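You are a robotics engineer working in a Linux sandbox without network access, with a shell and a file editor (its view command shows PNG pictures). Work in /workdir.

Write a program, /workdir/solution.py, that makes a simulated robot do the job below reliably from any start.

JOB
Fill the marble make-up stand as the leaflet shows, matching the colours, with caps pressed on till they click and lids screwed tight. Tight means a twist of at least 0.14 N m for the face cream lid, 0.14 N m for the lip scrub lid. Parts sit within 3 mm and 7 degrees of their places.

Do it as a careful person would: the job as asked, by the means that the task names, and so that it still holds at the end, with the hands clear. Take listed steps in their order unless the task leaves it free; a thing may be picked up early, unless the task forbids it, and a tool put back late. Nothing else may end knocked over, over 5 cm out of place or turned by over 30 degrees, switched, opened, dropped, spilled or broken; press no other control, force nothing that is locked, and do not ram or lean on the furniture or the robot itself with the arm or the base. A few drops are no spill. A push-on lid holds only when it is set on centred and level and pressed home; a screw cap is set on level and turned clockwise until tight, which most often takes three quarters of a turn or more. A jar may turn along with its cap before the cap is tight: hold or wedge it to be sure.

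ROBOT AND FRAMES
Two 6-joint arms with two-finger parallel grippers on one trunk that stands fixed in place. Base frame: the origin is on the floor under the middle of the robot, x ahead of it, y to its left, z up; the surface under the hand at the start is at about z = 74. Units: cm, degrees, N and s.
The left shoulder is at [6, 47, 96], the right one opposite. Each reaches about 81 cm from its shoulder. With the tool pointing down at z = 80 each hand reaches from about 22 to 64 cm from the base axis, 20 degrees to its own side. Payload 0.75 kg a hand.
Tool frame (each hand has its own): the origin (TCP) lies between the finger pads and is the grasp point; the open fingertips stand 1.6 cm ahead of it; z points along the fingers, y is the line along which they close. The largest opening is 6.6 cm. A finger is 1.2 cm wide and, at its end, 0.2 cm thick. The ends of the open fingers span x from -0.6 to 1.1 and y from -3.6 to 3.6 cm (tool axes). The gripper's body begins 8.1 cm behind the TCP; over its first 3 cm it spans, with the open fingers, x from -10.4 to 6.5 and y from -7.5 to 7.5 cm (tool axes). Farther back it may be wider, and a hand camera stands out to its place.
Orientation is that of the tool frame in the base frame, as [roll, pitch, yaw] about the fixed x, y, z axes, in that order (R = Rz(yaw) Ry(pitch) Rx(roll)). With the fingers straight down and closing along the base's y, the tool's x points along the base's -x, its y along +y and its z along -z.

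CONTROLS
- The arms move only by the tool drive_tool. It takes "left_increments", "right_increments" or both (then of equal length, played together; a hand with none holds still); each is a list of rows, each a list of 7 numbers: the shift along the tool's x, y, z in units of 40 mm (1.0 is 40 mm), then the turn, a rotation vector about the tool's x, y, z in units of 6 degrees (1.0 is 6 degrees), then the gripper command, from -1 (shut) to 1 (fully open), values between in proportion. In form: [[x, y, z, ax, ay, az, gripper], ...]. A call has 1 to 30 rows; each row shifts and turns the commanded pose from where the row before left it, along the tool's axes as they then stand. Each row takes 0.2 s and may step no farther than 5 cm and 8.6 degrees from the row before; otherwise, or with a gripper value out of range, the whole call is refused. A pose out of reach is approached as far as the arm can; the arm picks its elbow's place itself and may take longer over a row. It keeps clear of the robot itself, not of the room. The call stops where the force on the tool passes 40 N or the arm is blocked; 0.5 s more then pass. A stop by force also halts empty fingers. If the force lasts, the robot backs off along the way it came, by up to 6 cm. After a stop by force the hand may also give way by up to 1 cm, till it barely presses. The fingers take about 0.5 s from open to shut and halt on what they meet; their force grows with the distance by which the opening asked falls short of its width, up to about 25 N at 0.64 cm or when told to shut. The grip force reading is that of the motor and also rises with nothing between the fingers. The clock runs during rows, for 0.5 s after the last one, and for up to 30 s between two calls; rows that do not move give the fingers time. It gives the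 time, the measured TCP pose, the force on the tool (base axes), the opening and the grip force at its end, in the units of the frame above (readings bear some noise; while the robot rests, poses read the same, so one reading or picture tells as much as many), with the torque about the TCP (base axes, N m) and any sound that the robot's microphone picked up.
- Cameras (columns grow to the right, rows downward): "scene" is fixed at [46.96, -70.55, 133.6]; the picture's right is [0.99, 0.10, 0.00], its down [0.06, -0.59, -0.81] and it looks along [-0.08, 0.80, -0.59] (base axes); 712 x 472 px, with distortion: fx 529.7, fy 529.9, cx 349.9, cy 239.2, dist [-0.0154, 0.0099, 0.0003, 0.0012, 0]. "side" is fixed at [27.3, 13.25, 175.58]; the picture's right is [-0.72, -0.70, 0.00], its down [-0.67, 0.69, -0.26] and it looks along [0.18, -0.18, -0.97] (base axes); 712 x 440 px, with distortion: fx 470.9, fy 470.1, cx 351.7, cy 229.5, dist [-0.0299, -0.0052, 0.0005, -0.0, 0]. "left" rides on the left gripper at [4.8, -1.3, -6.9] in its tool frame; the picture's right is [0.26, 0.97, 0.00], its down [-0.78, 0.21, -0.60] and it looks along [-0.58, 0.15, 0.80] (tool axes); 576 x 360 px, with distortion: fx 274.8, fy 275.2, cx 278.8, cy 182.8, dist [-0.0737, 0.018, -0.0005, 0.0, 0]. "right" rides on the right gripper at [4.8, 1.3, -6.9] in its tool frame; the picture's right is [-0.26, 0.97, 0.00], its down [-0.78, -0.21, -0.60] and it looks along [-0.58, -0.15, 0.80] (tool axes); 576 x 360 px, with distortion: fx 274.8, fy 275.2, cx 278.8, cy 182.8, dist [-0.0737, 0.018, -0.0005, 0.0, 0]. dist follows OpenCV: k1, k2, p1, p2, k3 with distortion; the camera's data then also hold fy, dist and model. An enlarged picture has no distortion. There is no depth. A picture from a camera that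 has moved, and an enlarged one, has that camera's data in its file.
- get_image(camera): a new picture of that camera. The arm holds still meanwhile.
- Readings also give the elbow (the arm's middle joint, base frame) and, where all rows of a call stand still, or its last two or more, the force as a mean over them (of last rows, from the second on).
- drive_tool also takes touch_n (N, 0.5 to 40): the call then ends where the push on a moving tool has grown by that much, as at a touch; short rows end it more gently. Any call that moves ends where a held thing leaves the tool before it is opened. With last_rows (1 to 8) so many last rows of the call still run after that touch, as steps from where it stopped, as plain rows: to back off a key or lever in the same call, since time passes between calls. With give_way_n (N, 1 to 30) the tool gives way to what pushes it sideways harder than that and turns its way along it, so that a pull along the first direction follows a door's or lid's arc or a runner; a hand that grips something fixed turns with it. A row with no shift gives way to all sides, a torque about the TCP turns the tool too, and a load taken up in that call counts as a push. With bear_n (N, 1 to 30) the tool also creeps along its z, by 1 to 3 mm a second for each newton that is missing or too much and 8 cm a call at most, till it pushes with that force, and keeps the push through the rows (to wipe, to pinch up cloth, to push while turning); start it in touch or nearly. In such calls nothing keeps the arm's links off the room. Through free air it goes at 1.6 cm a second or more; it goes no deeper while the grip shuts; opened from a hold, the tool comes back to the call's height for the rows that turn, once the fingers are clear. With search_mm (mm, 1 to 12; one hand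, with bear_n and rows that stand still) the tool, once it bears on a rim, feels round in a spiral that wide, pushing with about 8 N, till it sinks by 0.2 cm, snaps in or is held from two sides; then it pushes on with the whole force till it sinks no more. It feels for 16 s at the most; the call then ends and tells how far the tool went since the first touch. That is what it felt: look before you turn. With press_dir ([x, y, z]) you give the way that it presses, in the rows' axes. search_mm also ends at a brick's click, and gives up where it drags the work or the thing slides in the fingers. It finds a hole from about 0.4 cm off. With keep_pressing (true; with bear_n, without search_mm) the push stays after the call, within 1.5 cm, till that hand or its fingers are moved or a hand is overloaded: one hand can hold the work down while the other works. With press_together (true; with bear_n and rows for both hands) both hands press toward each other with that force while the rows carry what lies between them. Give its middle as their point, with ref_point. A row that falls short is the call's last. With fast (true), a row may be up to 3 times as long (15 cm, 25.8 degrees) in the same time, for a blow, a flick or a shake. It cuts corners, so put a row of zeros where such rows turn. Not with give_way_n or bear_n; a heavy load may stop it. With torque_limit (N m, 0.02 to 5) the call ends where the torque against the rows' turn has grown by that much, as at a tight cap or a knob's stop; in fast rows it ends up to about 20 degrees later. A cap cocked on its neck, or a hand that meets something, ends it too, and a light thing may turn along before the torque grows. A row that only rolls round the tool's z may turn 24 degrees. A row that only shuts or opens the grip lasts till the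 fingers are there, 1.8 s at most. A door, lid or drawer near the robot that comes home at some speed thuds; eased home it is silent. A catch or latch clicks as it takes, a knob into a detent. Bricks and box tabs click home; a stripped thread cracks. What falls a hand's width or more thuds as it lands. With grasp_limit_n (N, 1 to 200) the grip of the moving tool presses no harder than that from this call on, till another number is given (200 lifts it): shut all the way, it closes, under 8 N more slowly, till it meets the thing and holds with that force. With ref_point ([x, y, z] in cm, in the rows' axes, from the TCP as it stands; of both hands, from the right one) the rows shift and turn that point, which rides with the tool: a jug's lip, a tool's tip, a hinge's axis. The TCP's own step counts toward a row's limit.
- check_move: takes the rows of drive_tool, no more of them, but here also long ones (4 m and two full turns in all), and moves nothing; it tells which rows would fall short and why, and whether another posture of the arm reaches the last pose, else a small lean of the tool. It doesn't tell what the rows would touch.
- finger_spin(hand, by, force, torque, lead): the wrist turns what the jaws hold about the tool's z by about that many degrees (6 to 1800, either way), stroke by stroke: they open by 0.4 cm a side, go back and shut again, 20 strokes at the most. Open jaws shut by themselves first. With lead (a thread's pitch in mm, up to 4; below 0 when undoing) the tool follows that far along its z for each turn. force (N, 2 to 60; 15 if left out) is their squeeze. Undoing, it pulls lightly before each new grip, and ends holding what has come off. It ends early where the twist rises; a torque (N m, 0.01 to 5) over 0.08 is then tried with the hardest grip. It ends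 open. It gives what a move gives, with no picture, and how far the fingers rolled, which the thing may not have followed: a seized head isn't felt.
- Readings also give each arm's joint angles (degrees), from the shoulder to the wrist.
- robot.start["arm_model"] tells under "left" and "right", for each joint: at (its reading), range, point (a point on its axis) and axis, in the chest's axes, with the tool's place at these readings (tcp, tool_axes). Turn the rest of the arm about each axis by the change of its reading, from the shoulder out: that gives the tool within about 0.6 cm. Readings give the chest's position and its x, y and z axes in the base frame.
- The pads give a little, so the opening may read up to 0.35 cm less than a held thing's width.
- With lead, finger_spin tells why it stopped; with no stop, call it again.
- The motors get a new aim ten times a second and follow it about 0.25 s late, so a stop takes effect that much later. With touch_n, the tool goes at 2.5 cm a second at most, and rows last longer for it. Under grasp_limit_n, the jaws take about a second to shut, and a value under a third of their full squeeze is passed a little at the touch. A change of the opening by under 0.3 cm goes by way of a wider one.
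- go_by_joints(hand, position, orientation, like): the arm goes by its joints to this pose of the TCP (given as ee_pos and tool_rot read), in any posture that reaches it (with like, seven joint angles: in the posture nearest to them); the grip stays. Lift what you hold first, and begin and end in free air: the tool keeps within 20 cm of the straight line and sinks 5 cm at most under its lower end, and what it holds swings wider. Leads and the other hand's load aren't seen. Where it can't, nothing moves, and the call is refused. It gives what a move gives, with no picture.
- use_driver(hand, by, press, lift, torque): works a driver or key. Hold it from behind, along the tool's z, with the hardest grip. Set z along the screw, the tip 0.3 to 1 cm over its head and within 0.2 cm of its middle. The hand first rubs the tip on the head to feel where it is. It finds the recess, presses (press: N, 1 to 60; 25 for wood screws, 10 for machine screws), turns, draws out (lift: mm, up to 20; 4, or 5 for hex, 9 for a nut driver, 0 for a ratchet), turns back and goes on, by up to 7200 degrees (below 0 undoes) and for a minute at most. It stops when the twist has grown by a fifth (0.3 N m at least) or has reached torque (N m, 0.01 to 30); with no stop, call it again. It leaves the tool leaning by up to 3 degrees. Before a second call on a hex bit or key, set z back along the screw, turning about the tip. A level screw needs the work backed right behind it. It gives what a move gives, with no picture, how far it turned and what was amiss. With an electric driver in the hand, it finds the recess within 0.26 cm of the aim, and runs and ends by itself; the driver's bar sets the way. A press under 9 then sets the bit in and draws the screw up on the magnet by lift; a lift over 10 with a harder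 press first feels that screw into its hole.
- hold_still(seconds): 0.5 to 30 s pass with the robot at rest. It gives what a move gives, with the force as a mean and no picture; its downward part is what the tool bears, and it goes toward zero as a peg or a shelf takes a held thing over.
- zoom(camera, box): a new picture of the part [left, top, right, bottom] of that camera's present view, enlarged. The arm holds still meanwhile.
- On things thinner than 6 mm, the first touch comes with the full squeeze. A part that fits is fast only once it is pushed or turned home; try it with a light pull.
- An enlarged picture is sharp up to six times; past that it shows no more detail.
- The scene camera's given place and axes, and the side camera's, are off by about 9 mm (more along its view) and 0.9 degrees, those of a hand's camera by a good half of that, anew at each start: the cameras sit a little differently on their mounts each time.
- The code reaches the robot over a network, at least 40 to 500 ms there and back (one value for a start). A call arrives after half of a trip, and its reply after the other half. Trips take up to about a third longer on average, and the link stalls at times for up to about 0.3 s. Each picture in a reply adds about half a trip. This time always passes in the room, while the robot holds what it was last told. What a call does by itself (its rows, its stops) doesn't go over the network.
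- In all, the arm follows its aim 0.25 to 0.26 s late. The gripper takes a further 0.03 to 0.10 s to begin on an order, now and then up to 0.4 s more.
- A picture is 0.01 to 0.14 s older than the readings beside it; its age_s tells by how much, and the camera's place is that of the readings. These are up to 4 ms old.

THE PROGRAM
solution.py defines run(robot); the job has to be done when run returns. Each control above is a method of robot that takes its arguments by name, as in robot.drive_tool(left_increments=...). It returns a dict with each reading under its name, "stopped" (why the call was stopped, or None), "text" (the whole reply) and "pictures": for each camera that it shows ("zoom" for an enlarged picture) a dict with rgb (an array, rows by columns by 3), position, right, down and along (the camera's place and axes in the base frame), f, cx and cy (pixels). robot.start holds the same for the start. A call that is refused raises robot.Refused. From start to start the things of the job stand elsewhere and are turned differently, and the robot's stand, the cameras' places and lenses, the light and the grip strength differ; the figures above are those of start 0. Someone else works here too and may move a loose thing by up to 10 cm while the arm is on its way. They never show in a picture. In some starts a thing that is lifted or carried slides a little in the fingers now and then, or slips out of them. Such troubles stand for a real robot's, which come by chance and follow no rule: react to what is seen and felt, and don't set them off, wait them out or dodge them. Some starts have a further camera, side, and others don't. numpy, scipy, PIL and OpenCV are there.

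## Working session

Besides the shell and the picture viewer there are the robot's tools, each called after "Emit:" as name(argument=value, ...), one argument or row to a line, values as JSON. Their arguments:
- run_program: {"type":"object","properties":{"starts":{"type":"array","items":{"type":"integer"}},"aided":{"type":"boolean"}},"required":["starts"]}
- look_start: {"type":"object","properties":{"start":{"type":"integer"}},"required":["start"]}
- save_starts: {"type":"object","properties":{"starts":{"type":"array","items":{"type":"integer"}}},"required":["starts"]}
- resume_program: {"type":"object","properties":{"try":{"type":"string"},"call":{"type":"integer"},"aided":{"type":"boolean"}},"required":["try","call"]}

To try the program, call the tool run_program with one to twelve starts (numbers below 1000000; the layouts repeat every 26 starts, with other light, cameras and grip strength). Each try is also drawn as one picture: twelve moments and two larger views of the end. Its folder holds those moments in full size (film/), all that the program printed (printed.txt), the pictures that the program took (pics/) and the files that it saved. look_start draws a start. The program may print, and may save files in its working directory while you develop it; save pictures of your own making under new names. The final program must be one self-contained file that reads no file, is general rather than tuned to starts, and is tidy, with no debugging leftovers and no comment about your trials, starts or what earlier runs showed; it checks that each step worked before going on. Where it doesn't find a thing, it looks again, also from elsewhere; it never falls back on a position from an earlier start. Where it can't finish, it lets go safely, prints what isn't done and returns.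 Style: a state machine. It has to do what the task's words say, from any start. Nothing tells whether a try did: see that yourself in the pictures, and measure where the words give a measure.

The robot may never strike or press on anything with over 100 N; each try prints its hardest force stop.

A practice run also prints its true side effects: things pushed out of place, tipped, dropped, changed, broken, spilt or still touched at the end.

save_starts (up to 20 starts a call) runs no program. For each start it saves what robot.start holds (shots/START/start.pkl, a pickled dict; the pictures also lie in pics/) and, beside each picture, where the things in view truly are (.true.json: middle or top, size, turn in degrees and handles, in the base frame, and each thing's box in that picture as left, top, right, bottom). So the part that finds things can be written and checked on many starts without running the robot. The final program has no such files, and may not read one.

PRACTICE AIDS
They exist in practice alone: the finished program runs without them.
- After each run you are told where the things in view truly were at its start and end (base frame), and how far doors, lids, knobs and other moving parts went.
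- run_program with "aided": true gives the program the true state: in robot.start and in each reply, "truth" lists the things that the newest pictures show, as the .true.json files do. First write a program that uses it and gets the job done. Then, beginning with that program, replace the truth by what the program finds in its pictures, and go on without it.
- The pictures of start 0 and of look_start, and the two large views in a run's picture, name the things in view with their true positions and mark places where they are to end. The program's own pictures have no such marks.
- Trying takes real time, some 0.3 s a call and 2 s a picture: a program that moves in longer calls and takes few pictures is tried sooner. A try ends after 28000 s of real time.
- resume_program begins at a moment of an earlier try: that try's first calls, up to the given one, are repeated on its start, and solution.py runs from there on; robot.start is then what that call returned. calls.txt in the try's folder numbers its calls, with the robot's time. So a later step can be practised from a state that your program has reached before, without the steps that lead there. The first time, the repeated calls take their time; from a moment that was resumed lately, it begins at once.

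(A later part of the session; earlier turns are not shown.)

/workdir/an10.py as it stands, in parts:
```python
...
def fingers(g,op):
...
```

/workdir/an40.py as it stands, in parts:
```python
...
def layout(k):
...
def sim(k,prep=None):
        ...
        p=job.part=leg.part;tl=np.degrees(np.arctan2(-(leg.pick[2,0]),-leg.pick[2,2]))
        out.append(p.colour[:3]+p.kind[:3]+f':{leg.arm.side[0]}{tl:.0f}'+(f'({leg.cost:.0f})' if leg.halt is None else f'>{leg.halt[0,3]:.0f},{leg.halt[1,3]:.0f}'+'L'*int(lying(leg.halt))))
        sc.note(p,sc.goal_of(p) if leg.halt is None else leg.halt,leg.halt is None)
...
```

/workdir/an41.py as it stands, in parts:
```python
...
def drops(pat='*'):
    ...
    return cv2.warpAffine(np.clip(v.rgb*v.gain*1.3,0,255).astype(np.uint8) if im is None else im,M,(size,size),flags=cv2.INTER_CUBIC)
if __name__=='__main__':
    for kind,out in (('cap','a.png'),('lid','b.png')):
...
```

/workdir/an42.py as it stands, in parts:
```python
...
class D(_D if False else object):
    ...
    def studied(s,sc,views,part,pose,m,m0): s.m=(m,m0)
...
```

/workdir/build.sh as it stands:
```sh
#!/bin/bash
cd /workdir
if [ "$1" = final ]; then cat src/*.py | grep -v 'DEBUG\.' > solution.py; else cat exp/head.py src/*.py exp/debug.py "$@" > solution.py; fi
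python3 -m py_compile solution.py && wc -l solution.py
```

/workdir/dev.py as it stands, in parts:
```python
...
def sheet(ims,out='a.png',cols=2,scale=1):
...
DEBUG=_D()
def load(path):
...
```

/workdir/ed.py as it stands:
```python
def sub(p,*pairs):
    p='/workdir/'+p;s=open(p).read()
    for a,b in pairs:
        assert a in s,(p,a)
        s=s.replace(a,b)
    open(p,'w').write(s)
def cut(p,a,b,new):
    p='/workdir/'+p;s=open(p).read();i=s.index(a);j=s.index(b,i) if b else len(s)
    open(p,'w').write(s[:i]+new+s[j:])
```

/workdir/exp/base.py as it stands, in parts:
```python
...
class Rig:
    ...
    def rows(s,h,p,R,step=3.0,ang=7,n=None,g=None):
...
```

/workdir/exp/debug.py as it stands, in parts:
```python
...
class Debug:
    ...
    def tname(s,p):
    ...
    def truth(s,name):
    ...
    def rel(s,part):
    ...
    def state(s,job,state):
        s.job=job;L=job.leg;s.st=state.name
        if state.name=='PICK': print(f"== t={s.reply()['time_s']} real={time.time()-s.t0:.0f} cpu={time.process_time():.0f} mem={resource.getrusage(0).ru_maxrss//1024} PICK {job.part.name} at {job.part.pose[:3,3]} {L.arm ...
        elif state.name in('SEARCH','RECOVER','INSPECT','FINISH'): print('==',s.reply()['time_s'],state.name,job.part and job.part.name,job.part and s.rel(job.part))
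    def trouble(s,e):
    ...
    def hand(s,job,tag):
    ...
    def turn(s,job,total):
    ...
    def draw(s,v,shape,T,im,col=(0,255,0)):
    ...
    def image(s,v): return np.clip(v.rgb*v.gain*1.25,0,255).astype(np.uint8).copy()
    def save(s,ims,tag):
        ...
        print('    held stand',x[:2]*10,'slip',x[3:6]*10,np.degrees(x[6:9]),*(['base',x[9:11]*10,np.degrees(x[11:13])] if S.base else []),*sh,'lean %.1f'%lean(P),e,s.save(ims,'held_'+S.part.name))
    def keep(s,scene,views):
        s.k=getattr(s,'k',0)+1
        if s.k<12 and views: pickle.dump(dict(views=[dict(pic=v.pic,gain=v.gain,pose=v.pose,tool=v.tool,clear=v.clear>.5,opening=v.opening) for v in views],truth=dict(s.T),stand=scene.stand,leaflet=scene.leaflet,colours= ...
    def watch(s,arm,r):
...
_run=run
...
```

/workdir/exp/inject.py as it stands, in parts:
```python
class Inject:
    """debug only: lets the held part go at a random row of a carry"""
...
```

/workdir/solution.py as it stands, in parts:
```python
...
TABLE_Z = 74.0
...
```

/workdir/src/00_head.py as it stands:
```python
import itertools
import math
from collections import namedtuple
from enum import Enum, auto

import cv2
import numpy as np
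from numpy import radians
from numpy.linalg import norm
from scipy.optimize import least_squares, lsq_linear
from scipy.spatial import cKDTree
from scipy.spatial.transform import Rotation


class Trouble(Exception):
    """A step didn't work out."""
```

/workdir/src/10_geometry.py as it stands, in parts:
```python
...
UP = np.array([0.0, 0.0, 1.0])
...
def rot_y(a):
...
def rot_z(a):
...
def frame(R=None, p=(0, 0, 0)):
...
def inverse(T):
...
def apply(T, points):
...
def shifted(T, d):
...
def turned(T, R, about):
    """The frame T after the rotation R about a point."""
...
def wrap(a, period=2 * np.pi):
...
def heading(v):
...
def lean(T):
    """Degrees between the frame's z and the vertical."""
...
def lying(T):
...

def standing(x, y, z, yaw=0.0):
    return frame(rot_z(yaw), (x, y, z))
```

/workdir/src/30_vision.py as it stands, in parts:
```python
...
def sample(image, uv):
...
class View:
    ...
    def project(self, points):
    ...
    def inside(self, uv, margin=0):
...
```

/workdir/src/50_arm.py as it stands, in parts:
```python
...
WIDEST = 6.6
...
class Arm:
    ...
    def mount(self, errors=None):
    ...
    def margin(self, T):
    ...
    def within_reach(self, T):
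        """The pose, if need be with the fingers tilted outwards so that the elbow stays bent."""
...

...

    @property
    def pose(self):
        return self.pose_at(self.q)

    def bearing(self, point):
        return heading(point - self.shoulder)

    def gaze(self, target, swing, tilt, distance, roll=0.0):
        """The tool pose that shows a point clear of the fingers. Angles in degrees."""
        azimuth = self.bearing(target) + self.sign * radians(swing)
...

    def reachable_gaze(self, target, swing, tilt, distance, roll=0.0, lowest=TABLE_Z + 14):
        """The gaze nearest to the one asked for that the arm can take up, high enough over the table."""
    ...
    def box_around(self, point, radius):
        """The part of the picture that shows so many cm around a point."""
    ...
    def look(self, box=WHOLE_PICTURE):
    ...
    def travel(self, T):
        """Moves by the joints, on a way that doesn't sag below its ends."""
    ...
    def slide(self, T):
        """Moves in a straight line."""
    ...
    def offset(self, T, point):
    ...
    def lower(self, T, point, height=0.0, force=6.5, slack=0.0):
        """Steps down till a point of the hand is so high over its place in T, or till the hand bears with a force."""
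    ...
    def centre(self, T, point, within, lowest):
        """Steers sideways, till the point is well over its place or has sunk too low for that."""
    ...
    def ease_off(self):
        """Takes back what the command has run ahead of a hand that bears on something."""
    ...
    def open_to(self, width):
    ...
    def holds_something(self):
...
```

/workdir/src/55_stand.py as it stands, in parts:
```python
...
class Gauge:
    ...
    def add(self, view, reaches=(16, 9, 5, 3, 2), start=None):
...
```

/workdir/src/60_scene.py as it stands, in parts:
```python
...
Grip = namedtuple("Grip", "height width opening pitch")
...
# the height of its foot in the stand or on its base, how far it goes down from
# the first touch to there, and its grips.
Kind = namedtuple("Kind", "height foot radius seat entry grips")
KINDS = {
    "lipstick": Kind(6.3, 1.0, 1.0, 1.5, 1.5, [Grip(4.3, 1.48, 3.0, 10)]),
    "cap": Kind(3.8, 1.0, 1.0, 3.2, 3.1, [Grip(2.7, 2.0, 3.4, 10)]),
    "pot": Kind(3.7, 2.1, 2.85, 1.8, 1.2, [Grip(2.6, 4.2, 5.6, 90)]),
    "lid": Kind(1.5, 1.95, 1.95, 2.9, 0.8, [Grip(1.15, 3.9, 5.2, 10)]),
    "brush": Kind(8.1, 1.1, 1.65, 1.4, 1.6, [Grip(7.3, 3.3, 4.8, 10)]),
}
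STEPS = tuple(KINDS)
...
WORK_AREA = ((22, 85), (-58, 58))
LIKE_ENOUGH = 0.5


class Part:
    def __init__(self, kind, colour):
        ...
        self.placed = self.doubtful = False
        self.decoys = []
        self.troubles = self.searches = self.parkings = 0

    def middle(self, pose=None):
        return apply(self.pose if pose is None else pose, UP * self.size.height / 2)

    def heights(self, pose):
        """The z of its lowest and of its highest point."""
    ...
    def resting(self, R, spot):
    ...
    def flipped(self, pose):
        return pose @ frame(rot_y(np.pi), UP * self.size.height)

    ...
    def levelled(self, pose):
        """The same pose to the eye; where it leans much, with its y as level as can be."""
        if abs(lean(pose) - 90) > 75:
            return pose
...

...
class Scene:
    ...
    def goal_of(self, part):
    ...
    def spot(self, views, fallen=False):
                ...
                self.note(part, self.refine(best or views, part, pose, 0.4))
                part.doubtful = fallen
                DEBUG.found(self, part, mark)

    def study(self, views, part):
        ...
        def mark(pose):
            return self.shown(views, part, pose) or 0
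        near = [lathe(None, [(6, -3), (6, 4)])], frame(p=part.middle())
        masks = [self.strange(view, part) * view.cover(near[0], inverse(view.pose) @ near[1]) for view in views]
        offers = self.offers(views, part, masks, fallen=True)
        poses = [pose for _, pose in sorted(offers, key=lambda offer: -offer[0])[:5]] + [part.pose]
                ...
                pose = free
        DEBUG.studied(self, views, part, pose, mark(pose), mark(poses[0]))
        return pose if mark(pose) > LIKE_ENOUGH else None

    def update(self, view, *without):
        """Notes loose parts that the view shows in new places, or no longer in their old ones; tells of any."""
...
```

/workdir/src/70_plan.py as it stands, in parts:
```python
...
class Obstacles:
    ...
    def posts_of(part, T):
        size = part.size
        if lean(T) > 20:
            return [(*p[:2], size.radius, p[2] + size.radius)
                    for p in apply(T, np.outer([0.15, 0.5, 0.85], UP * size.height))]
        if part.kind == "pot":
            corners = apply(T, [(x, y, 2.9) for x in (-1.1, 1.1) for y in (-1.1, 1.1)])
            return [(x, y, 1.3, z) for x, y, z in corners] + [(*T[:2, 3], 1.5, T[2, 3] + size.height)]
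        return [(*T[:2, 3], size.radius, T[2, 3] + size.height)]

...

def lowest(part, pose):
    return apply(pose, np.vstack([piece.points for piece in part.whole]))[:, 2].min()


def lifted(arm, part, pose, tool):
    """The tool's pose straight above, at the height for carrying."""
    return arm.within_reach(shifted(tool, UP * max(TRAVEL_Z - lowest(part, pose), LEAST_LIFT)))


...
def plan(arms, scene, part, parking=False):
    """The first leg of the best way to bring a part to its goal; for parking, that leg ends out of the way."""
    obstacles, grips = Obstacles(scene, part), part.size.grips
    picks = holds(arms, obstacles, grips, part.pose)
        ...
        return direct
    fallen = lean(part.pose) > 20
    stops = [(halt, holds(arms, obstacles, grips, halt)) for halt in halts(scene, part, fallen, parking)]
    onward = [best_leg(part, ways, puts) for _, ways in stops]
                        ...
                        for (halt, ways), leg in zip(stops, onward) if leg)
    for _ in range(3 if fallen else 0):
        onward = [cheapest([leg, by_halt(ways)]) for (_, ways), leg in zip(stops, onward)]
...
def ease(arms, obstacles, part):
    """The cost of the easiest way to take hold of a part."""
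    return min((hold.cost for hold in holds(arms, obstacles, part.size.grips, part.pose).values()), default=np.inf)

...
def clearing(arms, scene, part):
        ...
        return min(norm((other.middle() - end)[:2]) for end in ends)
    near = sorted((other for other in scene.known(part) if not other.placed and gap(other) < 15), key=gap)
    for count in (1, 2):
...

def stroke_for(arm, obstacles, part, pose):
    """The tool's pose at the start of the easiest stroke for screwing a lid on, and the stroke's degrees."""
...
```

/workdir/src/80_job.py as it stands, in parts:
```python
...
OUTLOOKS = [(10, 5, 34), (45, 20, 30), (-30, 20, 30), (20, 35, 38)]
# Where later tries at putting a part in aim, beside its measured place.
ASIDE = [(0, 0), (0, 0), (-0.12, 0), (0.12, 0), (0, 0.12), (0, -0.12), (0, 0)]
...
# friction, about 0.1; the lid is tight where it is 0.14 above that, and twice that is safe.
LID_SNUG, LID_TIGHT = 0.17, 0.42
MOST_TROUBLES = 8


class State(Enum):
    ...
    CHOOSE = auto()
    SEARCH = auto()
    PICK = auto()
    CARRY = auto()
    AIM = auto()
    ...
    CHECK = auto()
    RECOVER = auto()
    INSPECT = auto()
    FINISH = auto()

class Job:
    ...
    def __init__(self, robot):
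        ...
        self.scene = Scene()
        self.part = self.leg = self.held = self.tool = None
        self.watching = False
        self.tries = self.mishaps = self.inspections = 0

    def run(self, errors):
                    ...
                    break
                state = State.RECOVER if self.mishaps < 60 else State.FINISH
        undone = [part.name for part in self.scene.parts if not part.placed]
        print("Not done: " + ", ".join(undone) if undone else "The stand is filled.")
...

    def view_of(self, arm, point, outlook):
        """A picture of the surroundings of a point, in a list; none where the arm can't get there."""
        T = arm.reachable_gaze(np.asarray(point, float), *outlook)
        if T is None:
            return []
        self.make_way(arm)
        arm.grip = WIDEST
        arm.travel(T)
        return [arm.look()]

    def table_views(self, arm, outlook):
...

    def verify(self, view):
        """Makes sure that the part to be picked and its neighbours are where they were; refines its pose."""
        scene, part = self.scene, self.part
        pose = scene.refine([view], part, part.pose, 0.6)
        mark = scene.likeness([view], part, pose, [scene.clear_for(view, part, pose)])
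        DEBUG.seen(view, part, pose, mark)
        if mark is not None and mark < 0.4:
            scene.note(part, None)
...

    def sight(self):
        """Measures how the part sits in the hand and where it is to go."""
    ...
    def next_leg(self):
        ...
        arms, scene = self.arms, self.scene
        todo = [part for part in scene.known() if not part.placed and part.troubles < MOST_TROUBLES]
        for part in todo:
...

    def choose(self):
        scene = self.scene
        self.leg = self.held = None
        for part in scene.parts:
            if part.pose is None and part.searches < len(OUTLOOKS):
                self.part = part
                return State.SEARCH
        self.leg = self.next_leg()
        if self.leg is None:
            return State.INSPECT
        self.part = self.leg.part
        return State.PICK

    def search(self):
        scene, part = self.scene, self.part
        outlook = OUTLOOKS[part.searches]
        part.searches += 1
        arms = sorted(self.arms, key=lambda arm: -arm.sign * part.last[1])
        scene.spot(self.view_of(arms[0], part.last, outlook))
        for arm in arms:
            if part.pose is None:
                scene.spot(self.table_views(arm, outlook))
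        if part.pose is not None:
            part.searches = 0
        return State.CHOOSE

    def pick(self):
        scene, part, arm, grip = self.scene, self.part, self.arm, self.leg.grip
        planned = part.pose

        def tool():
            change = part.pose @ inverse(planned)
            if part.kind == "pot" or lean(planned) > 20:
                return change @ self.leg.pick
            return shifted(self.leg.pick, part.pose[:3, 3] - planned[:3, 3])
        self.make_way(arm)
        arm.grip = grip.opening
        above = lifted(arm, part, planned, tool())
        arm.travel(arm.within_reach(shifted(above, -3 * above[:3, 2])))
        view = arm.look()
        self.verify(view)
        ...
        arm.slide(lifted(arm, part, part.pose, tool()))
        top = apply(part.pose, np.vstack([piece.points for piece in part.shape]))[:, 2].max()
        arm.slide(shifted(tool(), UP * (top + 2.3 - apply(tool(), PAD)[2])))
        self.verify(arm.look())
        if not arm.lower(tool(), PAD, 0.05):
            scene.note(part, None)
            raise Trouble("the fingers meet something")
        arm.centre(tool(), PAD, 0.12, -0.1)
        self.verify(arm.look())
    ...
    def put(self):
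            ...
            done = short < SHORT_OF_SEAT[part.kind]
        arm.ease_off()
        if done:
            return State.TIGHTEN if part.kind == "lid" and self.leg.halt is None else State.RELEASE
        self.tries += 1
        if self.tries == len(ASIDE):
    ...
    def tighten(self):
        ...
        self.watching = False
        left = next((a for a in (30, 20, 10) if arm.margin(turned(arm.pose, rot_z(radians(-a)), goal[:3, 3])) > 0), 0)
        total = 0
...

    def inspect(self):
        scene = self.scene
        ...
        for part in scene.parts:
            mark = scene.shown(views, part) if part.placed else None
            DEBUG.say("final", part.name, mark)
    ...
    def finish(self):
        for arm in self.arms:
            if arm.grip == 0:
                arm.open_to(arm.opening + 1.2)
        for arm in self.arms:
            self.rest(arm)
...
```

View /workdir/pics/a.png

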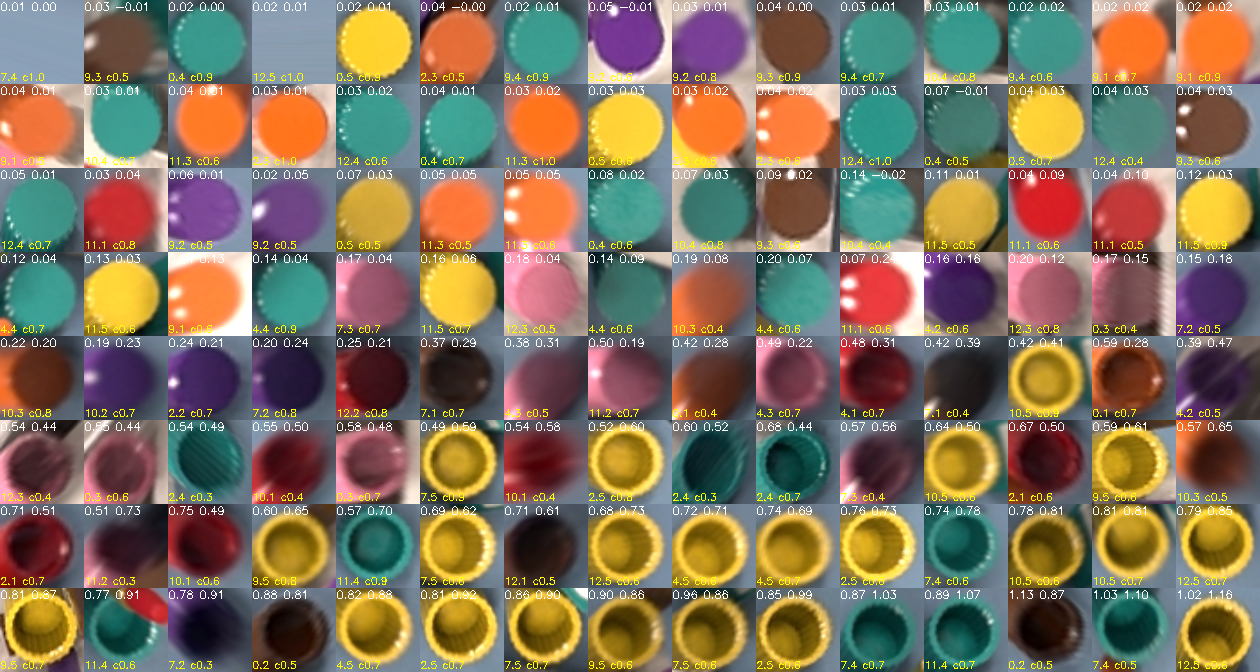

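```bash
cd /workdir && cat > an44.py <<'E'
from an41 import *
res={**pickle.load(open('/tmp/resa.pkl','rb')),**pickle.load(open('/tmp/resb.pkl','rb'))}
ims=[];rows=[]
for n,vs,sc,p,t,c in drops():
    if not p.base: continue
    T=res[n]
    for e,P in enumerate((T,p.flipped(T))):
        for k,v in enumerate(vs[1:]):
            top=apply(P,UP*p.size.height);s=v.pose[:3,3]-top;cos=P[:3,2]@s/norm(s)
            if cos<.4: continue
            Q=sc.refine([v],p,P,.15,.15)
            r=p.size.foot;g=np.linspace(-1.15,1.15,47);x,y=np.meshgrid(g,g)
            uv=v.project(apply(inverse(v.pose)@Q,np.stack([x*r,y*r,np.full_like(x,p.size.height)],-1)))
            clear=sample(sc.clear_for(v,p,Q),uv)>.5;rr=np.hypot(x,y)
            if clear[rr<.9].mean()<.7: continue
            im=sample(v.rgb,uv)*v.gain;L=np.log(im.sum(2)+24)
            f=[np.diff(np.percentile(L[(np.hypot(x-a,y-b)<.8)&clear],[10,90]))[0] for a in np.arange(-.3,.31,.1) for b in np.arange(-.3,.31,.1)]
            f1=min(f)
            im=cv2.resize(np.clip(im*1.6,0,255).astype(np.uint8),(84,84))
            cv2.putText(im,f'{f1:.2f}',(0,10),0,.36,(255,255,255));cv2.putText(im,f'{n} c{cos:.1f}',(0,80),0,.33,(255,255,0))
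            rows.append((f1,im))
sheet([r[1] for r in sorted(rows,key=lambda r:r[0])][25:85],'a.png',15)
E
python3 an44.py
```

```text
(no output)
```

View /workdir/pics/a.png

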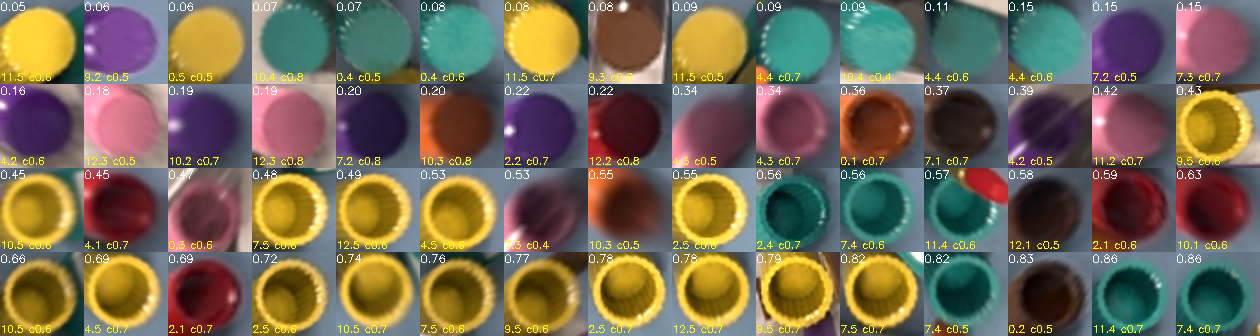

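```bash
cd /workdir && python3 - <<'E'
from ed import *
sub('src/00_head.py',('''Rotation


class''','''Rotation

cv2.setNumThreads(1)


class'''))
sub('src/10_geometry.py',('''def standing(''','''def plumb(T):
    return abs(lean(T) - 90) > 75


def standing('''))
sub('src/60_scene.py',
('''# the first touch to there, and its grips.''','''# the first touch to there, and its grips; the second is for when it has fallen.'''),
('[Grip(4.3, 1.48, 3.0, 10)]','[Grip(4.3, 1.48, 3.0, 10), Grip(1.5, 2.0, 3.4, 10)]'),
('[Grip(2.7, 2.0, 3.4, 10)]','[Grip(2.7, 2.0, 3.4, 10), Grip(1.1, 2.0, 3.4, 10)]'),
('[Grip(2.6, 4.2, 5.6, 90)]','[Grip(2.6, 4.2, 5.6, 90), Grip(1.2, 4.2, 5.6, 90)]'),
('[Grip(1.15, 3.9, 5.2, 10)]','[Grip(1.15, 3.9, 5.2, 10), Grip(0.35, 3.9, 5.2, 10)]'),
('[Grip(7.3, 3.3, 4.8, 10)]','[Grip(7.3, 3.3, 4.8, 10), Grip(3.0, 2.16, 3.6, 10)]'),
('if abs(lean(pose) - 90) > 75:','if plumb(pose):'),
('LIKE_ENOUGH = 0.5\n','LIKE_ENOUGH = 0.5\nUNEVEN = 0.2        # the shades in an open end differ by more than this share\n'),
('        self.decoys = []\n','        self.decoys = []\n        self.right_way = 0.0\n'),
('''    def middle(self''','''    @property
    def fallen(self):
        return lean(self.pose) > 15

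    @property
    def grips(self):
        return self.size.grips if self.fallen else self.size.grips[:1]

    def middle(self'''),
('''        return pose @ frame(rot_y(np.pi), UP * self.size.height)''','''        return self.levelled(pose @ frame(rot_y(np.pi), UP * self.size.height))'''),
('''        DEBUG.studied(''','''        if part.base and pose[:3, 2] @ part.pose[:3, 2] < 0:
            pose = part.flipped(pose)
        DEBUG.studied('''),
('''    def update(self''','''    def closed(self, view, part, pose):
        """Whether the top of a cap or lid in this pose looks closed and so evenly lit (up to 1) or open (down to -1)."""
        pose = self.refine([view], part, pose, 0.3, 0.3)
        x, y = np.meshgrid(*[np.linspace(-1, 1, 41)] * 2)
        face = np.stack([x * part.size.foot, y * part.size.foot, np.full_like(x, part.size.height)], axis=-1)
        uv = view.project(apply(inverse(view.pose) @ pose, face))
        seen = view.inside(uv) & (sample(self.clear_for(view, part, pose), uv) > 0.5)
        shades = np.log(np.sum(sample(cv2.GaussianBlur(view.rgb, (0, 0), 1), uv) * view.gain, axis=2) + 24)
        shifts = itertools.product(np.linspace(-0.2, 0.2, 5), repeat=2)
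        discs = [np.hypot(x - a, y - b) < 0.7 for a, b in shifts]
        spreads = [np.ptp(np.percentile(shades[disc & seen], (10, 90))) for disc in discs if seen[disc].mean() > 0.8]
        DEBUG.end(self, view, part, pose, uv, spreads)
        if not spreads or (self.shown([view], part, pose) or 0) < LIKE_ENOUGH:
            return 0.0
        return float(np.clip(1 - min(spreads) / UNEVEN, -1, 1))

    def update(self'''))
sub('src/70_plan.py',
('''        if lean(T) > 20:
            return [(*p[:2], size.radius, p[2] + size.radius)
                    for p in apply(T, np.outer([0.15, 0.5, 0.85], UP * size.height))]
        if part.kind == "pot":
            corners = apply(T, [(x, y, 2.9) for x in (-1.1, 1.1) for y in (-1.1, 1.1)])
            return [(x, y, 1.3, z) for x, y, z in corners] + [(*T[:2, 3], 1.5, T[2, 3] + size.height)]
        return [(*T[:2, 3], size.radius, T[2, 3] + size.height)]''','''        top = part.heights(T)[1]
        if not plumb(T):
            along = np.clip(np.linspace(0, size.height, 5), 0.6, size.height - 0.6)
            return [(x, y, size.radius, top) for x, y, _ in apply(T, np.outer(along, UP))]
        if part.kind == "pot" and lean(T) < 90:
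            corners = apply(T, [(x, y, 2.9) for x in (-1.1, 1.1) for y in (-1.1, 1.1)])
            return [(x, y, 1.3, z) for x, y, z in corners] + [(*T[:2, 3], 1.5, top)]
        return [(*T[:2, 3], size.radius, top)]'''),
('''def lowest(part, pose):
    return apply(pose, np.vstack([piece.points for piece in part.whole]))[:, 2].min()


''',''),
('''    """The tool's pose straight above, at the height for carrying."""
    return arm.within_reach(shifted(tool, UP * max(TRAVEL_Z - lowest(part, pose), LEAST_LIFT)))''','''    """The tool's pose straight above, at the height for carrying; a fallen part gets room for being turned."""
    low = part.heights(pose)[0] if lean(pose) < 15 else apply(tool, PAD)[2] - 0.8 * part.size.height
    return arm.within_reach(shifted(tool, UP * max(TRAVEL_Z - low, LEAST_LIFT)))'''),
('obstacles, grips = Obstacles(scene, part), part.size.grips','obstacles, grips = Obstacles(scene, part), part.grips'),
('    fallen = lean(part.pose) > 20\n',''),('halts(scene, part, fallen, parking)]','halts(scene, part, part.fallen, parking)]'),
('range(3 if fallen else 0)','range(3 if part.fallen else 0)'),
('holds(arms, obstacles, part.size.grips, part.pose)','holds(arms, obstacles, part.grips, part.pose)'))
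E
cat > an45.py <<'E'
from an41 import *
from an40 import layout
res={**pickle.load(open('/tmp/resa.pkl','rb')),**pickle.load(open('/tmp/resb.pkl','rb'))}
def run(n,arms,sc,p):
    t0=time.time();out=[]
    job=Job.__new__(Job);job.arms,job.scene,job.part=arms,sc,p
    for _ in range(8):
        leg=plan(arms,sc,p) or clearing(arms,sc,p)
        if leg is None: break
        q=leg.part;tl=lambda T:np.degrees(np.arctan2(-T[2,0],-T[2,2]))
        out.append((q.name if q is not p else '')+f' {leg.arm.side[0]} g{leg.grip.height} {tl(leg.pick):.0f}/{tl(leg.put):.0f}({leg.cost:.0f})'+('' if leg.halt is None else f'>{leg.halt[0,3]:.0f},{leg.halt[1,3]:.0f}'+'L'*int(lying(leg.halt))))
        sc.note(q,sc.goal_of(q) if leg.halt is None else leg.halt,leg.halt is None)
        if p.placed: break
    print(n,' |'.join(out),'' if p.placed else 'FAIL',round(time.time()-t0),flush=True)
if __name__=='__main__':
  for n,vs,sc,p,t,c in drops(sys.argv[1]):
    if sys.argv[2:] and n not in sys.argv[2:]: continue
    arms,_=layout(int(n.split('.')[0]));T=res[n]
    if t['tilt']==180: T=p.flipped(T) if lean(T)<90 else T
    elif t['tilt']<30 and lean(T)>90: T=p.flipped(T)
    sc.note(p,T)
    for q in sc.parts:
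        if STEPS.index(q.kind)<STEPS.index(p.kind):
            G=sc.goal_of(q);sc.note(q,G,True)
    run(f'{n} {p.name} {p.middle().round(0)} l{lean(T):.0f} y{np.degrees(heading(T[:,2])):.0f}',arms,sc,p)
E
(timeout 570 python3 an45.py '[0249]' > /tmp/a.txt 2>&1 & timeout 570 python3 an45.py '[17]*' > /tmp/b.txt 2>&1; wait); cat /tmp/a.txt /tmp/b.txt
```

```text
0.1 orange cap [ 38. -26.  75.] l90 y66  r g1.1 5/5(13)>38,-2L | l g2.7 30/-60(9)  29
0.2 brown cap [ 49. -10.  75.] l90 y35  r g1.1 10/10(13)>33,-2L | r g2.7 -35/55(9)  31
0.3 pink cap [49. -1. 77.] l71 y89  FAIL 0
0.4 teal lid [58. 25. 75.] l0 y-52  l g1.15 15/15(2)  2
0.5 yellow lid [ 53. -28.  75.] l0 y-8  r g1.15 20/20(3)  2
0.6 brown lipstick [35. 25. 75.] l90 y-155  l g4.3 -0/-0(11)>34,-0L | l g4.3 -45/45(9)  29
0.7 red lipstick [53. 23. 77.] l0 y153  l g4.3 15/15(1)  2
0.8 yellow pot [61. 32. 76.] l90 y110  l g2.6 -45/45(9)  8
0.9 brush [ 55. -14.  75.] l85 y180  r g7.3 -45/40(7)  15
2.1 red cap [ 37. -11.  75.] l90 y-16 orange cap r g2.7 -5/-5(15)>33,-20 | r g1.1 10/10(11)>35,-2L | l g2.7 -40/50(8)  50
2.2 purple cap [ 49. -17.  75.] l90 y54  r g1.1 15/15(12)>35,-2L | l g2.7 -40/50(9)  34
2.3 orange cap [44. -8. 79.] l0 y-144  l g2.7 35/35(4)  2
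2.4 teal lid [46. 12. 76.] l90 y164  l g1.15 30/-60(9)  17
2.5 yellow lid [ 63. -12.  75.] l180 y148  r g0.35 45/-45(19)>36,-1L | l g1.15 -45/45(8)  36
2.6 red lipstick [57. 30. 75.] l90 y95  l g4.3 -40/50(9)  16
2.7 purple lipstick [43. 18. 75.] l90 y-118  l g1.5 0/-0(12)>38,8L | r g4.3 35/-55(8)  31
2.8 teal pot [ 53. -10.  79.] l0 y104  r g2.6 20/20(7)>38,4 | l g2.6 15/15(2)  2
2.9 brush [73. -4. 75.] l85 y-79  FAIL 0
4.1 red cap [ 39. -16.  75.] l90 y88  r g1.1 0/-0(11)>32,-3L | l g2.7 -45/45(8)  32
4.2 purple cap [53. -9. 78.] l90 y95  r g1.1 20/20(15)>35,-0L | l g2.7 35/-55(10)  32
4.3 pink cap [ 43. -30.  75.] l90 y71  r g2.7 -45/45(11)  16
4.4 teal lid [55. 20. 75.] l0 y73  l g1.15 20/20(2)  2
4.5 yellow lid [ 72. -35.  75.] l180 y107  r g0.35 45/-45(18)>34,-4L | l g1.15 30/-60(8)  35
4.6 pink lipstick [30. 29. 75.] l90 y-58  l g4.3 -30/60(10)  16
4.7 teal pot [50. -5. 79.] l0 y110  l g2.6 40/40(8)  2
4.8 brush [33. 26. 75.] l85 y175  l g3.0 0/0(11)>36,-3L | l g7.3 -45/40(8)  32
9.1 orange cap [50.  1. 79.] l0 y120  l g2.7 25/25(4)  2
9.2 purple cap [53. -1. 79.] l0 y20  r g2.7 30/30(7)  2
9.3 brown cap [54. -7. 79.] l0 y-109  r g2.7 25/25(3)  2
9.4 teal lid [60. 36. 75.] l0 y50  l g1.15 15/15(1)  2
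9.5 yellow lid [51. -5. 78.] l180 y151  r g0.35 45/-45(20)>34,1L | l g1.15 30/-60(8)  33
9.6 red lipstick [54. 29. 75.] l90 y100  l g4.3 30/-60(12)  14
9.7 orange lipstick [58. 16. 80.] l0 y133  l g4.3 25/25(2)  2
9.8 yellow pot [60. 27. 76.] l0 y-152  l g2.6 20/20(2)  0
9.9 brush [53.  8. 78.] l85 y111  l g7.3 25/-60(11)  16
10.1 red cap [40.  4. 75.] l90 y-60  l g1.1 0/-0(11)>37,4L | l g2.7 -45/45(8)  27
10.2 purple cap [ 54. -16.  75.] l90 y59  r g1.1 20/20(14)>37,4L | l g2.7 -35/55(10)  27
10.3 orange cap [ 39. -10.  75.] l90 y127  r g1.1 -0/-0(12)>32,1L | l g2.7 -45/45(8)  30
10.4 teal lid [56. 15. 77.] l20 y-97  FAIL 2
10.5 yellow lid [ 58. -15.  75.] l180 y164  r g0.35 45/-45(18)>38,-1L | l g1.15 -45/45(8)  30
10.6 brown lipstick [39. 25. 75.] l90 y99  l g1.5 -5/-5(16)>40,8L | r g4.3 35/-55(9)  27
10.7 purple lipstick [48. 33. 75.] l90 y104  l g4.3 -40/50(7)  13
10.8 yellow pot [66. 29. 76.] l0 y-38  l g2.6 35/35(5)  0
10.9 brush [ 69. -18.  75.] l85 y-94  FAIL 0
11.1 red cap [46. -4. 76.] l0 y-6  l g2.7 25/25(5)  2
11.2 pink cap [45. -8. 75.] l90 y75  r g1.1 0/-0(14)>34,1L | l g2.7 -45/45(9)  31
11.3 orange cap [ 41. -11.  76.] l0 y-1  l g2.7 35/35(6)  2
11.4 teal lid [56. 27. 75.] l180 y-113  l g0.35 -45/45(20)>35,3L | l g1.15 30/-60(10)  38
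11.5 yellow lid [ 62. -19.  75.] l0 y-6  r g1.15 25/25(4)  2
11.6 orange lipstick [47. 35. 75.] l90 y-178  l g1.5 -0/-0(11)>41,6L | l g4.3 30/-60(9)  32
11.7 red lipstick [53. 23. 75.] l90 y127  l g4.3 15/15(19)>32,1L | l g4.3 40/-50(9)  30
11.8 brush [ 59. -12.  75.] l85 y-96  r g7.3 -40/45(7)  17
12.1 brown cap [ 51. -16.  75.] l90 y30  r g2.7 -0/-0(14)>34,5L | r g2.7 40/-50(9)  31
12.2 red cap [ 45. -14.  75.] l90 y120  r g2.7 15/15(13)>34,-5L | l g2.7 -45/45(8)  31
12.3 pink cap [56. -0. 78.] l90 y42  FAIL 0
12.4 teal lid [51. 30. 75.] l0 y45  l g1.15 10/10(1)  2
12.5 yellow lid [ 38. -24.  75.] l180 y158  r g0.35 -45/45(17)>38,-1L | l g1.15 -45/45(8)  33
12.6 brown lipstick [35. 21. 75.] l90 y-177  l g4.3 -5/-5(10)>33,0L | l g4.3 -40/50(8)  33
12.7 orange lipstick [57. 22. 75.] l90 y-150 pink lipstick l g4.3 5/5(6)>51,36 | l g1.5 15/15(12)>33,0L | l g4.3 -45/45(8)  48
12.8 teal pot [31. -4. 76.] l90 y3  r g2.6 -35/55(12)>34,3 | l g2.6 10/10(2)  8
12.9 brush [ 69. -12.  75.] l85 y116  FAIL 0
7.1 brown cap [ 46. -23.  75.] l90 y75  r g2.7 -35/55(9)  15
7.2 purple cap [44. -4. 75.] l90 y139  l g2.7 30/-60(10)  16
7.3 pink cap [ 42. -14.  75.] l90 y79  r g1.1 5/5(14)>34,1L | l g2.7 -45/45(9)  30
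```

```bash
cd /workdir && grep -h "isn't seated" runs/016_*/printed.txt | head -3; grep -h "  seat " runs/016_*/printed.txt | awk '{print $2}' | sort -n | head -12 | tr '\n' ' '; grep -h -B8 -m1 "tw 0.4" runs/016_start3/printed.txt; python3 - <<'E'
from ed import *
sub('src/70_plan.py',
('''def stroke_for(''','''def has_room(arm, scene, T):
    points, needs = hand_points(arm, WIDEST)
    return scene.leaflet is None or min(Obstacles(scene).room(apply(T, points), needs)) > 1.5


def end_gazes(arms, scene, part):
    """For each arm and each end of a part, the pose that faces it best, the best first; and whether it is the top."""
    obstacles, best = Obstacles(scene, part), {}
    for is_top, arm, swing, tilt in itertools.product((True, False), arms, range(-80, 81, 20), (10, 25, 40)):
        end = apply(part.pose, UP * part.size.height * is_top)
        T = arm.reachable_gaze(end, swing, tilt, 26)
        if T is not None and has_room(arm, scene, T):
            sight = apply(T, arm.mount()[:3, 3]) - end
            sight /= norm(sight)
            square = sight @ part.pose[:3, 2] * (1 if is_top else -1)
            free = min(obstacles.room(end + np.outer(np.arange(1, 15, 0.5), sight), 0)) > 0
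            if free and square > best.get((arm, is_top), (0.35,))[0]:
                best[arm, is_top] = (square, arm, T, is_top)
    return [gaze[1:] for gaze in sorted(best.values(), key=lambda gaze: -gaze[0])]


def stroke_for('''),
('if not other.placed and gap(other) < 15), key=gap)','if other.wanted and gap(other) < 15), key=gap)'))
sub('src/60_scene.py',
('''    @property
    def fallen(''','''    @property
    def wanted(self):
        """Whether it is still to be put in its place, and worth another try."""
        return not self.placed and self.troubles < MOST_TROUBLES

    @property
    def fallen('''),
('LIKE_ENOUGH = 0.5\n','MOST_TROUBLES = 12\nLIKE_ENOUGH = 0.5\n'))
sub('src/80_job.py',
('MOST_TROUBLES = 8\n','MOST_MISHAPS = 80\n'),
('''LID_SNUG, LID_TIGHT = 0.17, 0.42''','''LID_SNUG, LID_FIRM, LID_TIGHT = 0.17, 0.33, 0.42'''),
('''# Where later tries at''','''CLOSE_OUTLOOKS = [(45, 35, 20), (10, 10, 22), (-35, 30, 20)]
# Where later tries at'''),
('''    SEARCH = auto()
''','''    SEARCH = auto()
    EXAMINE = auto()
'''),
('''    RECOVER = auto()
''','''    RECOVER = auto()
    SET_DOWN = auto()
'''),
('''        self.part = self.leg = self.held = self.tool = None
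        self.watching = False
''','''        self.part = self.leg = self.held = self.tool = self.failed = None
        self.watching = self.righting = self.secured = False
'''),
('''                state = State.RECOVER if self.mishaps < 60 else State.FINISH
''','''                if state is not State.RECOVER:
                    self.failed = state
                    if self.part:
                        self.part.troubles += 1
                state = State.RECOVER if self.mishaps < MOST_MISHAPS else State.FINISH
'''),
('''        T = arm.reachable_gaze(np.asarray(point, float), *outlook)
        if T is None:
            return []
        self.make_way(arm)
        arm.grip = WIDEST
        arm.travel(T)
        return [arm.look()]
''','''        T = arm.reachable_gaze(np.asarray(point, float), *outlook)
        if T is None or not has_room(arm, self.scene, T):
            return []
        self.go_to_look(arm, T)
        return [arm.look()]
'''),
('''    def view_of(''','''    def go_to_look(self, arm, T):
        self.make_way(arm)
        arm.grip = WIDEST
        arm.travel(T)

    def nearer_first(self, point):
        return sorted(self.arms, key=lambda arm: -arm.sign * point[1])

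    def view_of('''),
('''        mark = scene.likeness([view], part, pose, [scene.clear_for(view, part, pose)])
        DEBUG.seen(view, part, pose, mark)
        if mark is not None and mark < 0.4:''','''        mark = scene.shown([view], part, pose)
        DEBUG.seen(view, part, pose, mark)
        if mark is not None and mark < (0.55 if part.troubles < 2 else 0.4):'''),
('''    def sight(self):''','''    def tell_ends(self, part):
        """Makes out which end of a cap or lid is the open one."""
        part.right_way /= 2
        for arm, T, is_top in end_gazes(self.arms, self.scene, part):
            self.go_to_look(arm, T)
            view = arm.look(arm.box_around(part.middle(), 4))
            closed = self.scene.closed(view, part, part.pose if is_top else part.flipped(part.pose))
            part.right_way += closed if is_top else -closed
            if abs(part.right_way) > 0.7:
                break
        if part.right_way < 0:
            part.pose, part.right_way = part.flipped(part.pose), -part.right_way

    def let_go(self, arm, opening):
        """Lowers what a hand holds till it bears on something, and opens the fingers."""
        arm.lower(shifted(arm.pose, -20 * UP), PAD, slack=0.1)
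        arm.ease_off()
        arm.open_to(opening)

    def sight(self):'''),
('''[part for part in scene.known() if not part.placed and part.troubles < MOST_TROUBLES]''','''[part for part in scene.known() if part.wanted]'''),
('mark = scene.shown(views, part) if part.placed','mark = scene.shown(views, part, part.pose) if part.placed'),
('''            if part.kind == "pot" or lean(planned) > 20:''','''            if part.kind == "pot" or not plumb(planned):'''),
('''        planned = part.pose

''','''        planned, self.righting = part.pose, part.fallen

'''),
('''        top = apply(part.pose, np.vstack([piece.points for piece in part.shape]))[:, 2].max()
        arm.slide(shifted(tool(), UP * (top + 2.3 - apply(tool(), PAD)[2])))
        self.verify(arm.look())
        if not arm.lower(tool(), PAD, 0.05):
            scene.note(part, None)
            raise Trouble("the fingers meet something")
''','''        arm.slide(shifted(tool(), UP * (part.heights(part.pose)[1] + 2.3 - apply(tool(), PAD)[2])))
        self.verify(arm.look())
        if not arm.lower(tool(), PAD, 0.05) and arm.offset(tool(), PAD)[2] > 0.45:
            scene.note(part, None)
            raise Trouble("the fingers meet something")
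        arm.ease_off()
'''),
('''        arm.ease_off()
        if done:
''','''        arm.ease_off()
        self.secured = done
        if done:
'''),
('''        self.watching = False
        self.rest(self.watcher)
        self.tool =''','''        self.watching = self.secured = False
        self.rest(self.watcher)
        self.tool ='''))
cut('src/80_job.py','    def choose(self)','    def pick(self)','''    def choose(self):
        scene = self.scene
        self.leg = self.held = None
        for part in scene.known():
            if part.doubtful:
                self.part = part
                return State.EXAMINE
        for part in scene.parts:
            if part.pose is None and part.wanted and part.searches < 2 * len(OUTLOOKS):
                self.part = part
                return State.SEARCH
        self.leg = self.next_leg()
        if self.leg is None:
            return State.INSPECT
        self.part = self.leg.part
        return State.PICK

    def search(self):
        scene, part = self.scene, self.part
        outlook = OUTLOOKS[part.searches % len(OUTLOOKS)]
        if part.searches == len(OUTLOOKS):
            part.decoys = []
        part.searches += 1
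        arms = self.nearer_first(part.last)
        scene.spot(self.view_of(arms[0], part.last, outlook), fallen=True)
        for arm in arms:
            if part.pose is None:
                scene.spot(self.table_views(arm, outlook), fallen=True)
        return State.CHOOSE

    def examine(self):
        scene, part = self.scene, self.part
        part.doubtful, middle = False, part.middle()
        near, far = self.nearer_first(middle)
        views = self.view_of(far, middle, (10, 35, 22))
        views += [view for outlook in CLOSE_OUTLOOKS for view in self.view_of(near, middle, outlook)]
        scene.note(part, scene.study(views, part))
        if part.pose is None:
            part.decoys.append(middle)
            return State.CHOOSE
        if part.searches:
            scene.review(views, part)
        part.searches, part.decoys = 0, []
        if part.base:
            self.tell_ends(part)
        return State.CHOOSE

''')
sub('src/60_scene.py',('''                part.doubtful = fallen
''','''                part.doubtful, part.right_way = fallen, 0.0
'''),
('''    def closed(self''','''    def review(self, views, part):
        """Looks at the loose neighbours of a part that may have knocked against them."""
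        for other in self.known(part):
            if not other.placed and norm(other.middle() - part.middle()) < 12:
                pose = self.refine(views, other, other.pose, 0.6)
                mark = self.shown(views, other, pose)
                if mark is not None:
                    self.note(other, pose if mark > 0.6 else None)

    def closed(self'''))
cut('src/80_job.py','        left = next((a for a in','    def inspect(self)','''        turns = (30, 20, 10) if arm.holds_something() else ()
        left = next((a for a in turns if arm.margin(turned(arm.pose, rot_z(radians(-a)), goal[:3, 3])) > 0), 0)
        total = firm = 0
        self.secured = False
        while not self.secured and total < 1100:
            if left <= 0:
                arm.open_to(grip.opening)
                arm.slide(shifted(arm.pose, UP * 1.2))
                arm.swing(goal[:3, 3], np.degrees(wrap(heading(start[:, 1]) - heading(arm.pose[:, 1]))))
                arm.lower(start, PAD, 0.05)
                arm.centre(start, PAD, 0.08, -0.1)
                arm.open_to(0)
                left = stroke
                if abs(arm.opening - grip.width) > 0.5:
                    raise Trouble("the fingers haven't got it")
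            step = min(left, 3 if arm.roll_torque > LID_SNUG else 10)
            arm.swing(goal[:3, 3], -step)
            left, total, firm = left - step, total + step, firm + step * (arm.roll_torque > LID_FIRM)
            self.secured = arm.roll_torque > LID_TIGHT or firm > 45
            DEBUG.turn(self, total)
        if not self.secured:
            part.troubles += 1
            return State.SET_DOWN
        arm.swing(goal[:3, 3], 1.5)
        return State.RELEASE

    def release(self):
        part, arm, pose, home = self.part, self.arm, self.goal(), self.leg.halt is None
        arm.open_to(self.leg.grip.opening)
        self.held = None
        self.scene.note(part, pose, placed=home)
        part.doubtful = self.righting and not home
        arm.slide(lifted(arm, part, pose, arm.pose))
        DEBUG.hand(self, "away")
        return State.CHECK if home else State.CHOOSE

    def check(self):
        scene, part, watcher = self.scene, self.part, self.watcher
        pose, seated = None, False
        if self.watching:
            pose, seated = self.seat_of(part, [watcher.look(watcher.box_around(part.middle(), 7))])
        if not seated:
            views = [view for arm in self.arms for view in self.view_of(arm, part.middle(), (20, 30, 24))]
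            pose, seated = self.seat_of(part, views)
        if seated and (self.secured or not part.base):
            return State.CHOOSE
        scene.note(part, pose)
        if part.base and self.secured and pose is not None:
            part.troubles = MOST_TROUBLES     # lifting it would pull its base out
        raise Trouble("it isn't seated")

    def recover(self):
        scene, part = self.scene, self.part
        if scene.leaflet is None:
            return State.MEASURE if self.mishaps < 3 else State.FINISH
        if self.leg is None:
            return State.CHOOSE
        arm, on_thread = self.arm, self.failed is State.TIGHTEN
        if self.held is not None and arm.holds_something() and not on_thread:
            return State.SET_DOWN
        arm.open_to(self.leg.grip.opening)
        self.rise(arm)
        if on_thread and part.wanted:
            return State.TIGHTEN
        if self.held is None:
            return State.CHOOSE
        self.held, part.last = None, apply(arm.pose, PAD) * (1, 1, 0) + UP * TABLE_Z
        if self.leg.halt is None and norm((part.last - self.goal()[:3, 3])[:2]) < 3:
            scene.note(part, self.goal(), placed=True)
            return State.CHECK
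        return State.CHOOSE

    def set_down(self):
        scene, part, arm, grip = self.scene, self.part, self.arm, self.leg.grip
        arm.ease_off()
        arm.slide(lifted(arm, part, arm.pose @ self.held, arm.pose))
        self.rest(self.watcher)
        self.watching, obstacles = False, Obstacles(scene, part)
        as_held = [part.resting((arm.pose @ self.held)[:3, :3], spot) for spot in free_spots(scene, part, False)]
        for halt in halts(scene, part, fallen=True) + as_held:
            tool = tool_for(arm, obstacles, part, grip, self.held, halt, arm.pose)
            if tool is not None:
                arm.travel(lifted(arm, part, halt, tool))
                arm.slide(shifted(tool, UP * 3.5))
                break
        self.let_go(arm, grip.opening)
        scene.note(part, arm.pose @ self.held)
        self.held, part.doubtful = None, True
        self.rise(arm)
        return State.CHOOSE

''')
sub('src/80_job.py',('''            if arm.grip == 0:
                arm.open_to(arm.opening + 1.2)
''','''            if arm.holds_something():
                self.let_go(arm, min(WIDEST, arm.opening + 1.4))
'''))
sub('exp/debug.py',('''    def keep(s''','''    def studied(s,scene,views,part,pose,mark,m0):
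        t=s.truth(s.tname(part));ims=[s.image(v) for v in views]
        for v,im in zip(views,ims): s.draw(v,part.shape,part.seen_in(v,pose),im)
        print('    studied',part.name,len(views),'%.2f %.2f'%(mark,m0),part.middle(pose),'lean %.0f yaw %.0f'%(lean(pose),np.degrees(heading(pose[:,2]))),s.rel(part),s.save(ims,'study_'+part.name))
    def end(s,scene,v,part,pose,uv,spreads):
        im=s.image(v);s.draw(v,part.shape,part.seen_in(v,pose),im);im[:123,:123]=cv2.resize(sample(s.image(v),uv),(123,123))
        n=s.save([im],'end_'+part.name);print('    end',spreads and '%.2f'%min(spreads),n)
        pickle.dump(dict(rgb=v.rgb,gain=v.gain,uv=uv),open(n+'_end.pkl','wb'))
    def keep(s'''),
("'RECOVER','INSPECT'","'RECOVER','EXAMINE','SET_DOWN','INSPECT'"),
("PICK {job.part.name} at {job.part.pose[:3,3]} ","PICK {job.part.name} at {job.part.pose[:3,3]} lean {lean(job.part.pose):.0f} "),
("if s.k<12 and views:","if s.k<2 and views:"))
E
grep -n "lowest(" src/*.py; ./build.sh
```

```text
0.73 0.76 0.76 0.76 0.77 0.77 0.77 0.77 0.77 0.78 0.78 0.78 2214 solution.py
```

```bash
cd /workdir && python3 - <<'E'
from ed import *
sub('src/60_scene.py',('''            if not other.placed and norm(other.middle() - part.middle()) < 12:
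                pose = self.refine(views, other, other.pose, 0.6)
                mark = self.shown(views, other, pose)
                if mark is not None:
                    self.note(other, pose if mark > 0.6 else None)
''','''            if not other.placed and norm(other.middle() - part.middle()) < 12:
                self.confirm(views, other)
'''),
('''    def review(self''','''    def confirm(self, views, part):
        """Refines a part's pose, or notes it as lost where the views show it no longer; tells which."""
        pose = self.refine(views, part, part.pose, 0.6)
        mark = self.shown(views, part, pose)
        DEBUG.seen(views[0], part, pose, mark)
        if mark is not None and mark < (0.55 if part.losses < 2 else 0.4):
            part.losses += 1
            self.note(part, None)
        elif mark is not None:
            self.note(part, pose)
        return part.pose is not None

    def review(self'''),
('self.troubles = self.searches = self.parkings = 0','self.troubles = self.losses = self.searches = self.parkings = 0'),
('''            return self.shown(views, part, pose) or 0
''','''            return self.shown(views, part, pose) or 0
        if not views:
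            return None
'''))
cut('src/80_job.py','    def verify(self','    def tell_ends(','''    def verify(self, view):
        if not self.scene.confirm([view], self.part):
            raise Trouble("it is no longer there")

''')
sub('src/80_job.py',('''        part.doubtful = self.righting and not home
''','''        part.doubtful = self.righting and not home
        part.troubles += not home
'''))
E
cat > exp/e21.py <<'E'

def next_leg(job):
    if not hasattr(job,'queue'):
        P=job.scene.parts;job.queue=[P[i] for i in QUEUE(RNG)];job.dropped=set()
    while job.queue:
        p=job.queue[0]
        if p.pose is not None and p.wanted and p.troubles<7 and (not p.base or p.base.placed):
            leg=plan(job.arms,job.scene,p) or clearing(job.arms,job.scene,p)
            if leg: return leg
        print('RESULT',p.name,'placed' if p.placed else 'FAILED','troubles',p.troubles,p.pose is not None and (p.middle(),round(lean(p.pose))),DEBUG.rel(p))
        job.queue.pop(0)
Job.next_leg=next_leg
Job.inspect=lambda job: State.FINISH
def want(job):
    if job.part in job.dropped or job.part is not job.queue[0] or not DROP(job.part): return False
    job.dropped.add(job.part);return True
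def run(robot):
    global RNG
    RNG=np.random.default_rng(int(abs(robot.start['left_ee_pos'][0])*1000)+SEED)
    try: _run(Inject(robot,want))
    finally: print(' '*2500)
E
cat > exp/q1.py <<'E'
SEED=1
DROP=lambda p:True
def QUEUE(r):
    i,j=r.integers(5),r.integers(2)
    return [i,i+5,14] if r.random()<.5 else [10+j,12+j,i]
E
./build.sh exp/inject.py exp/e21.py exp/q1.py
```

```text
2265 solution.py
```

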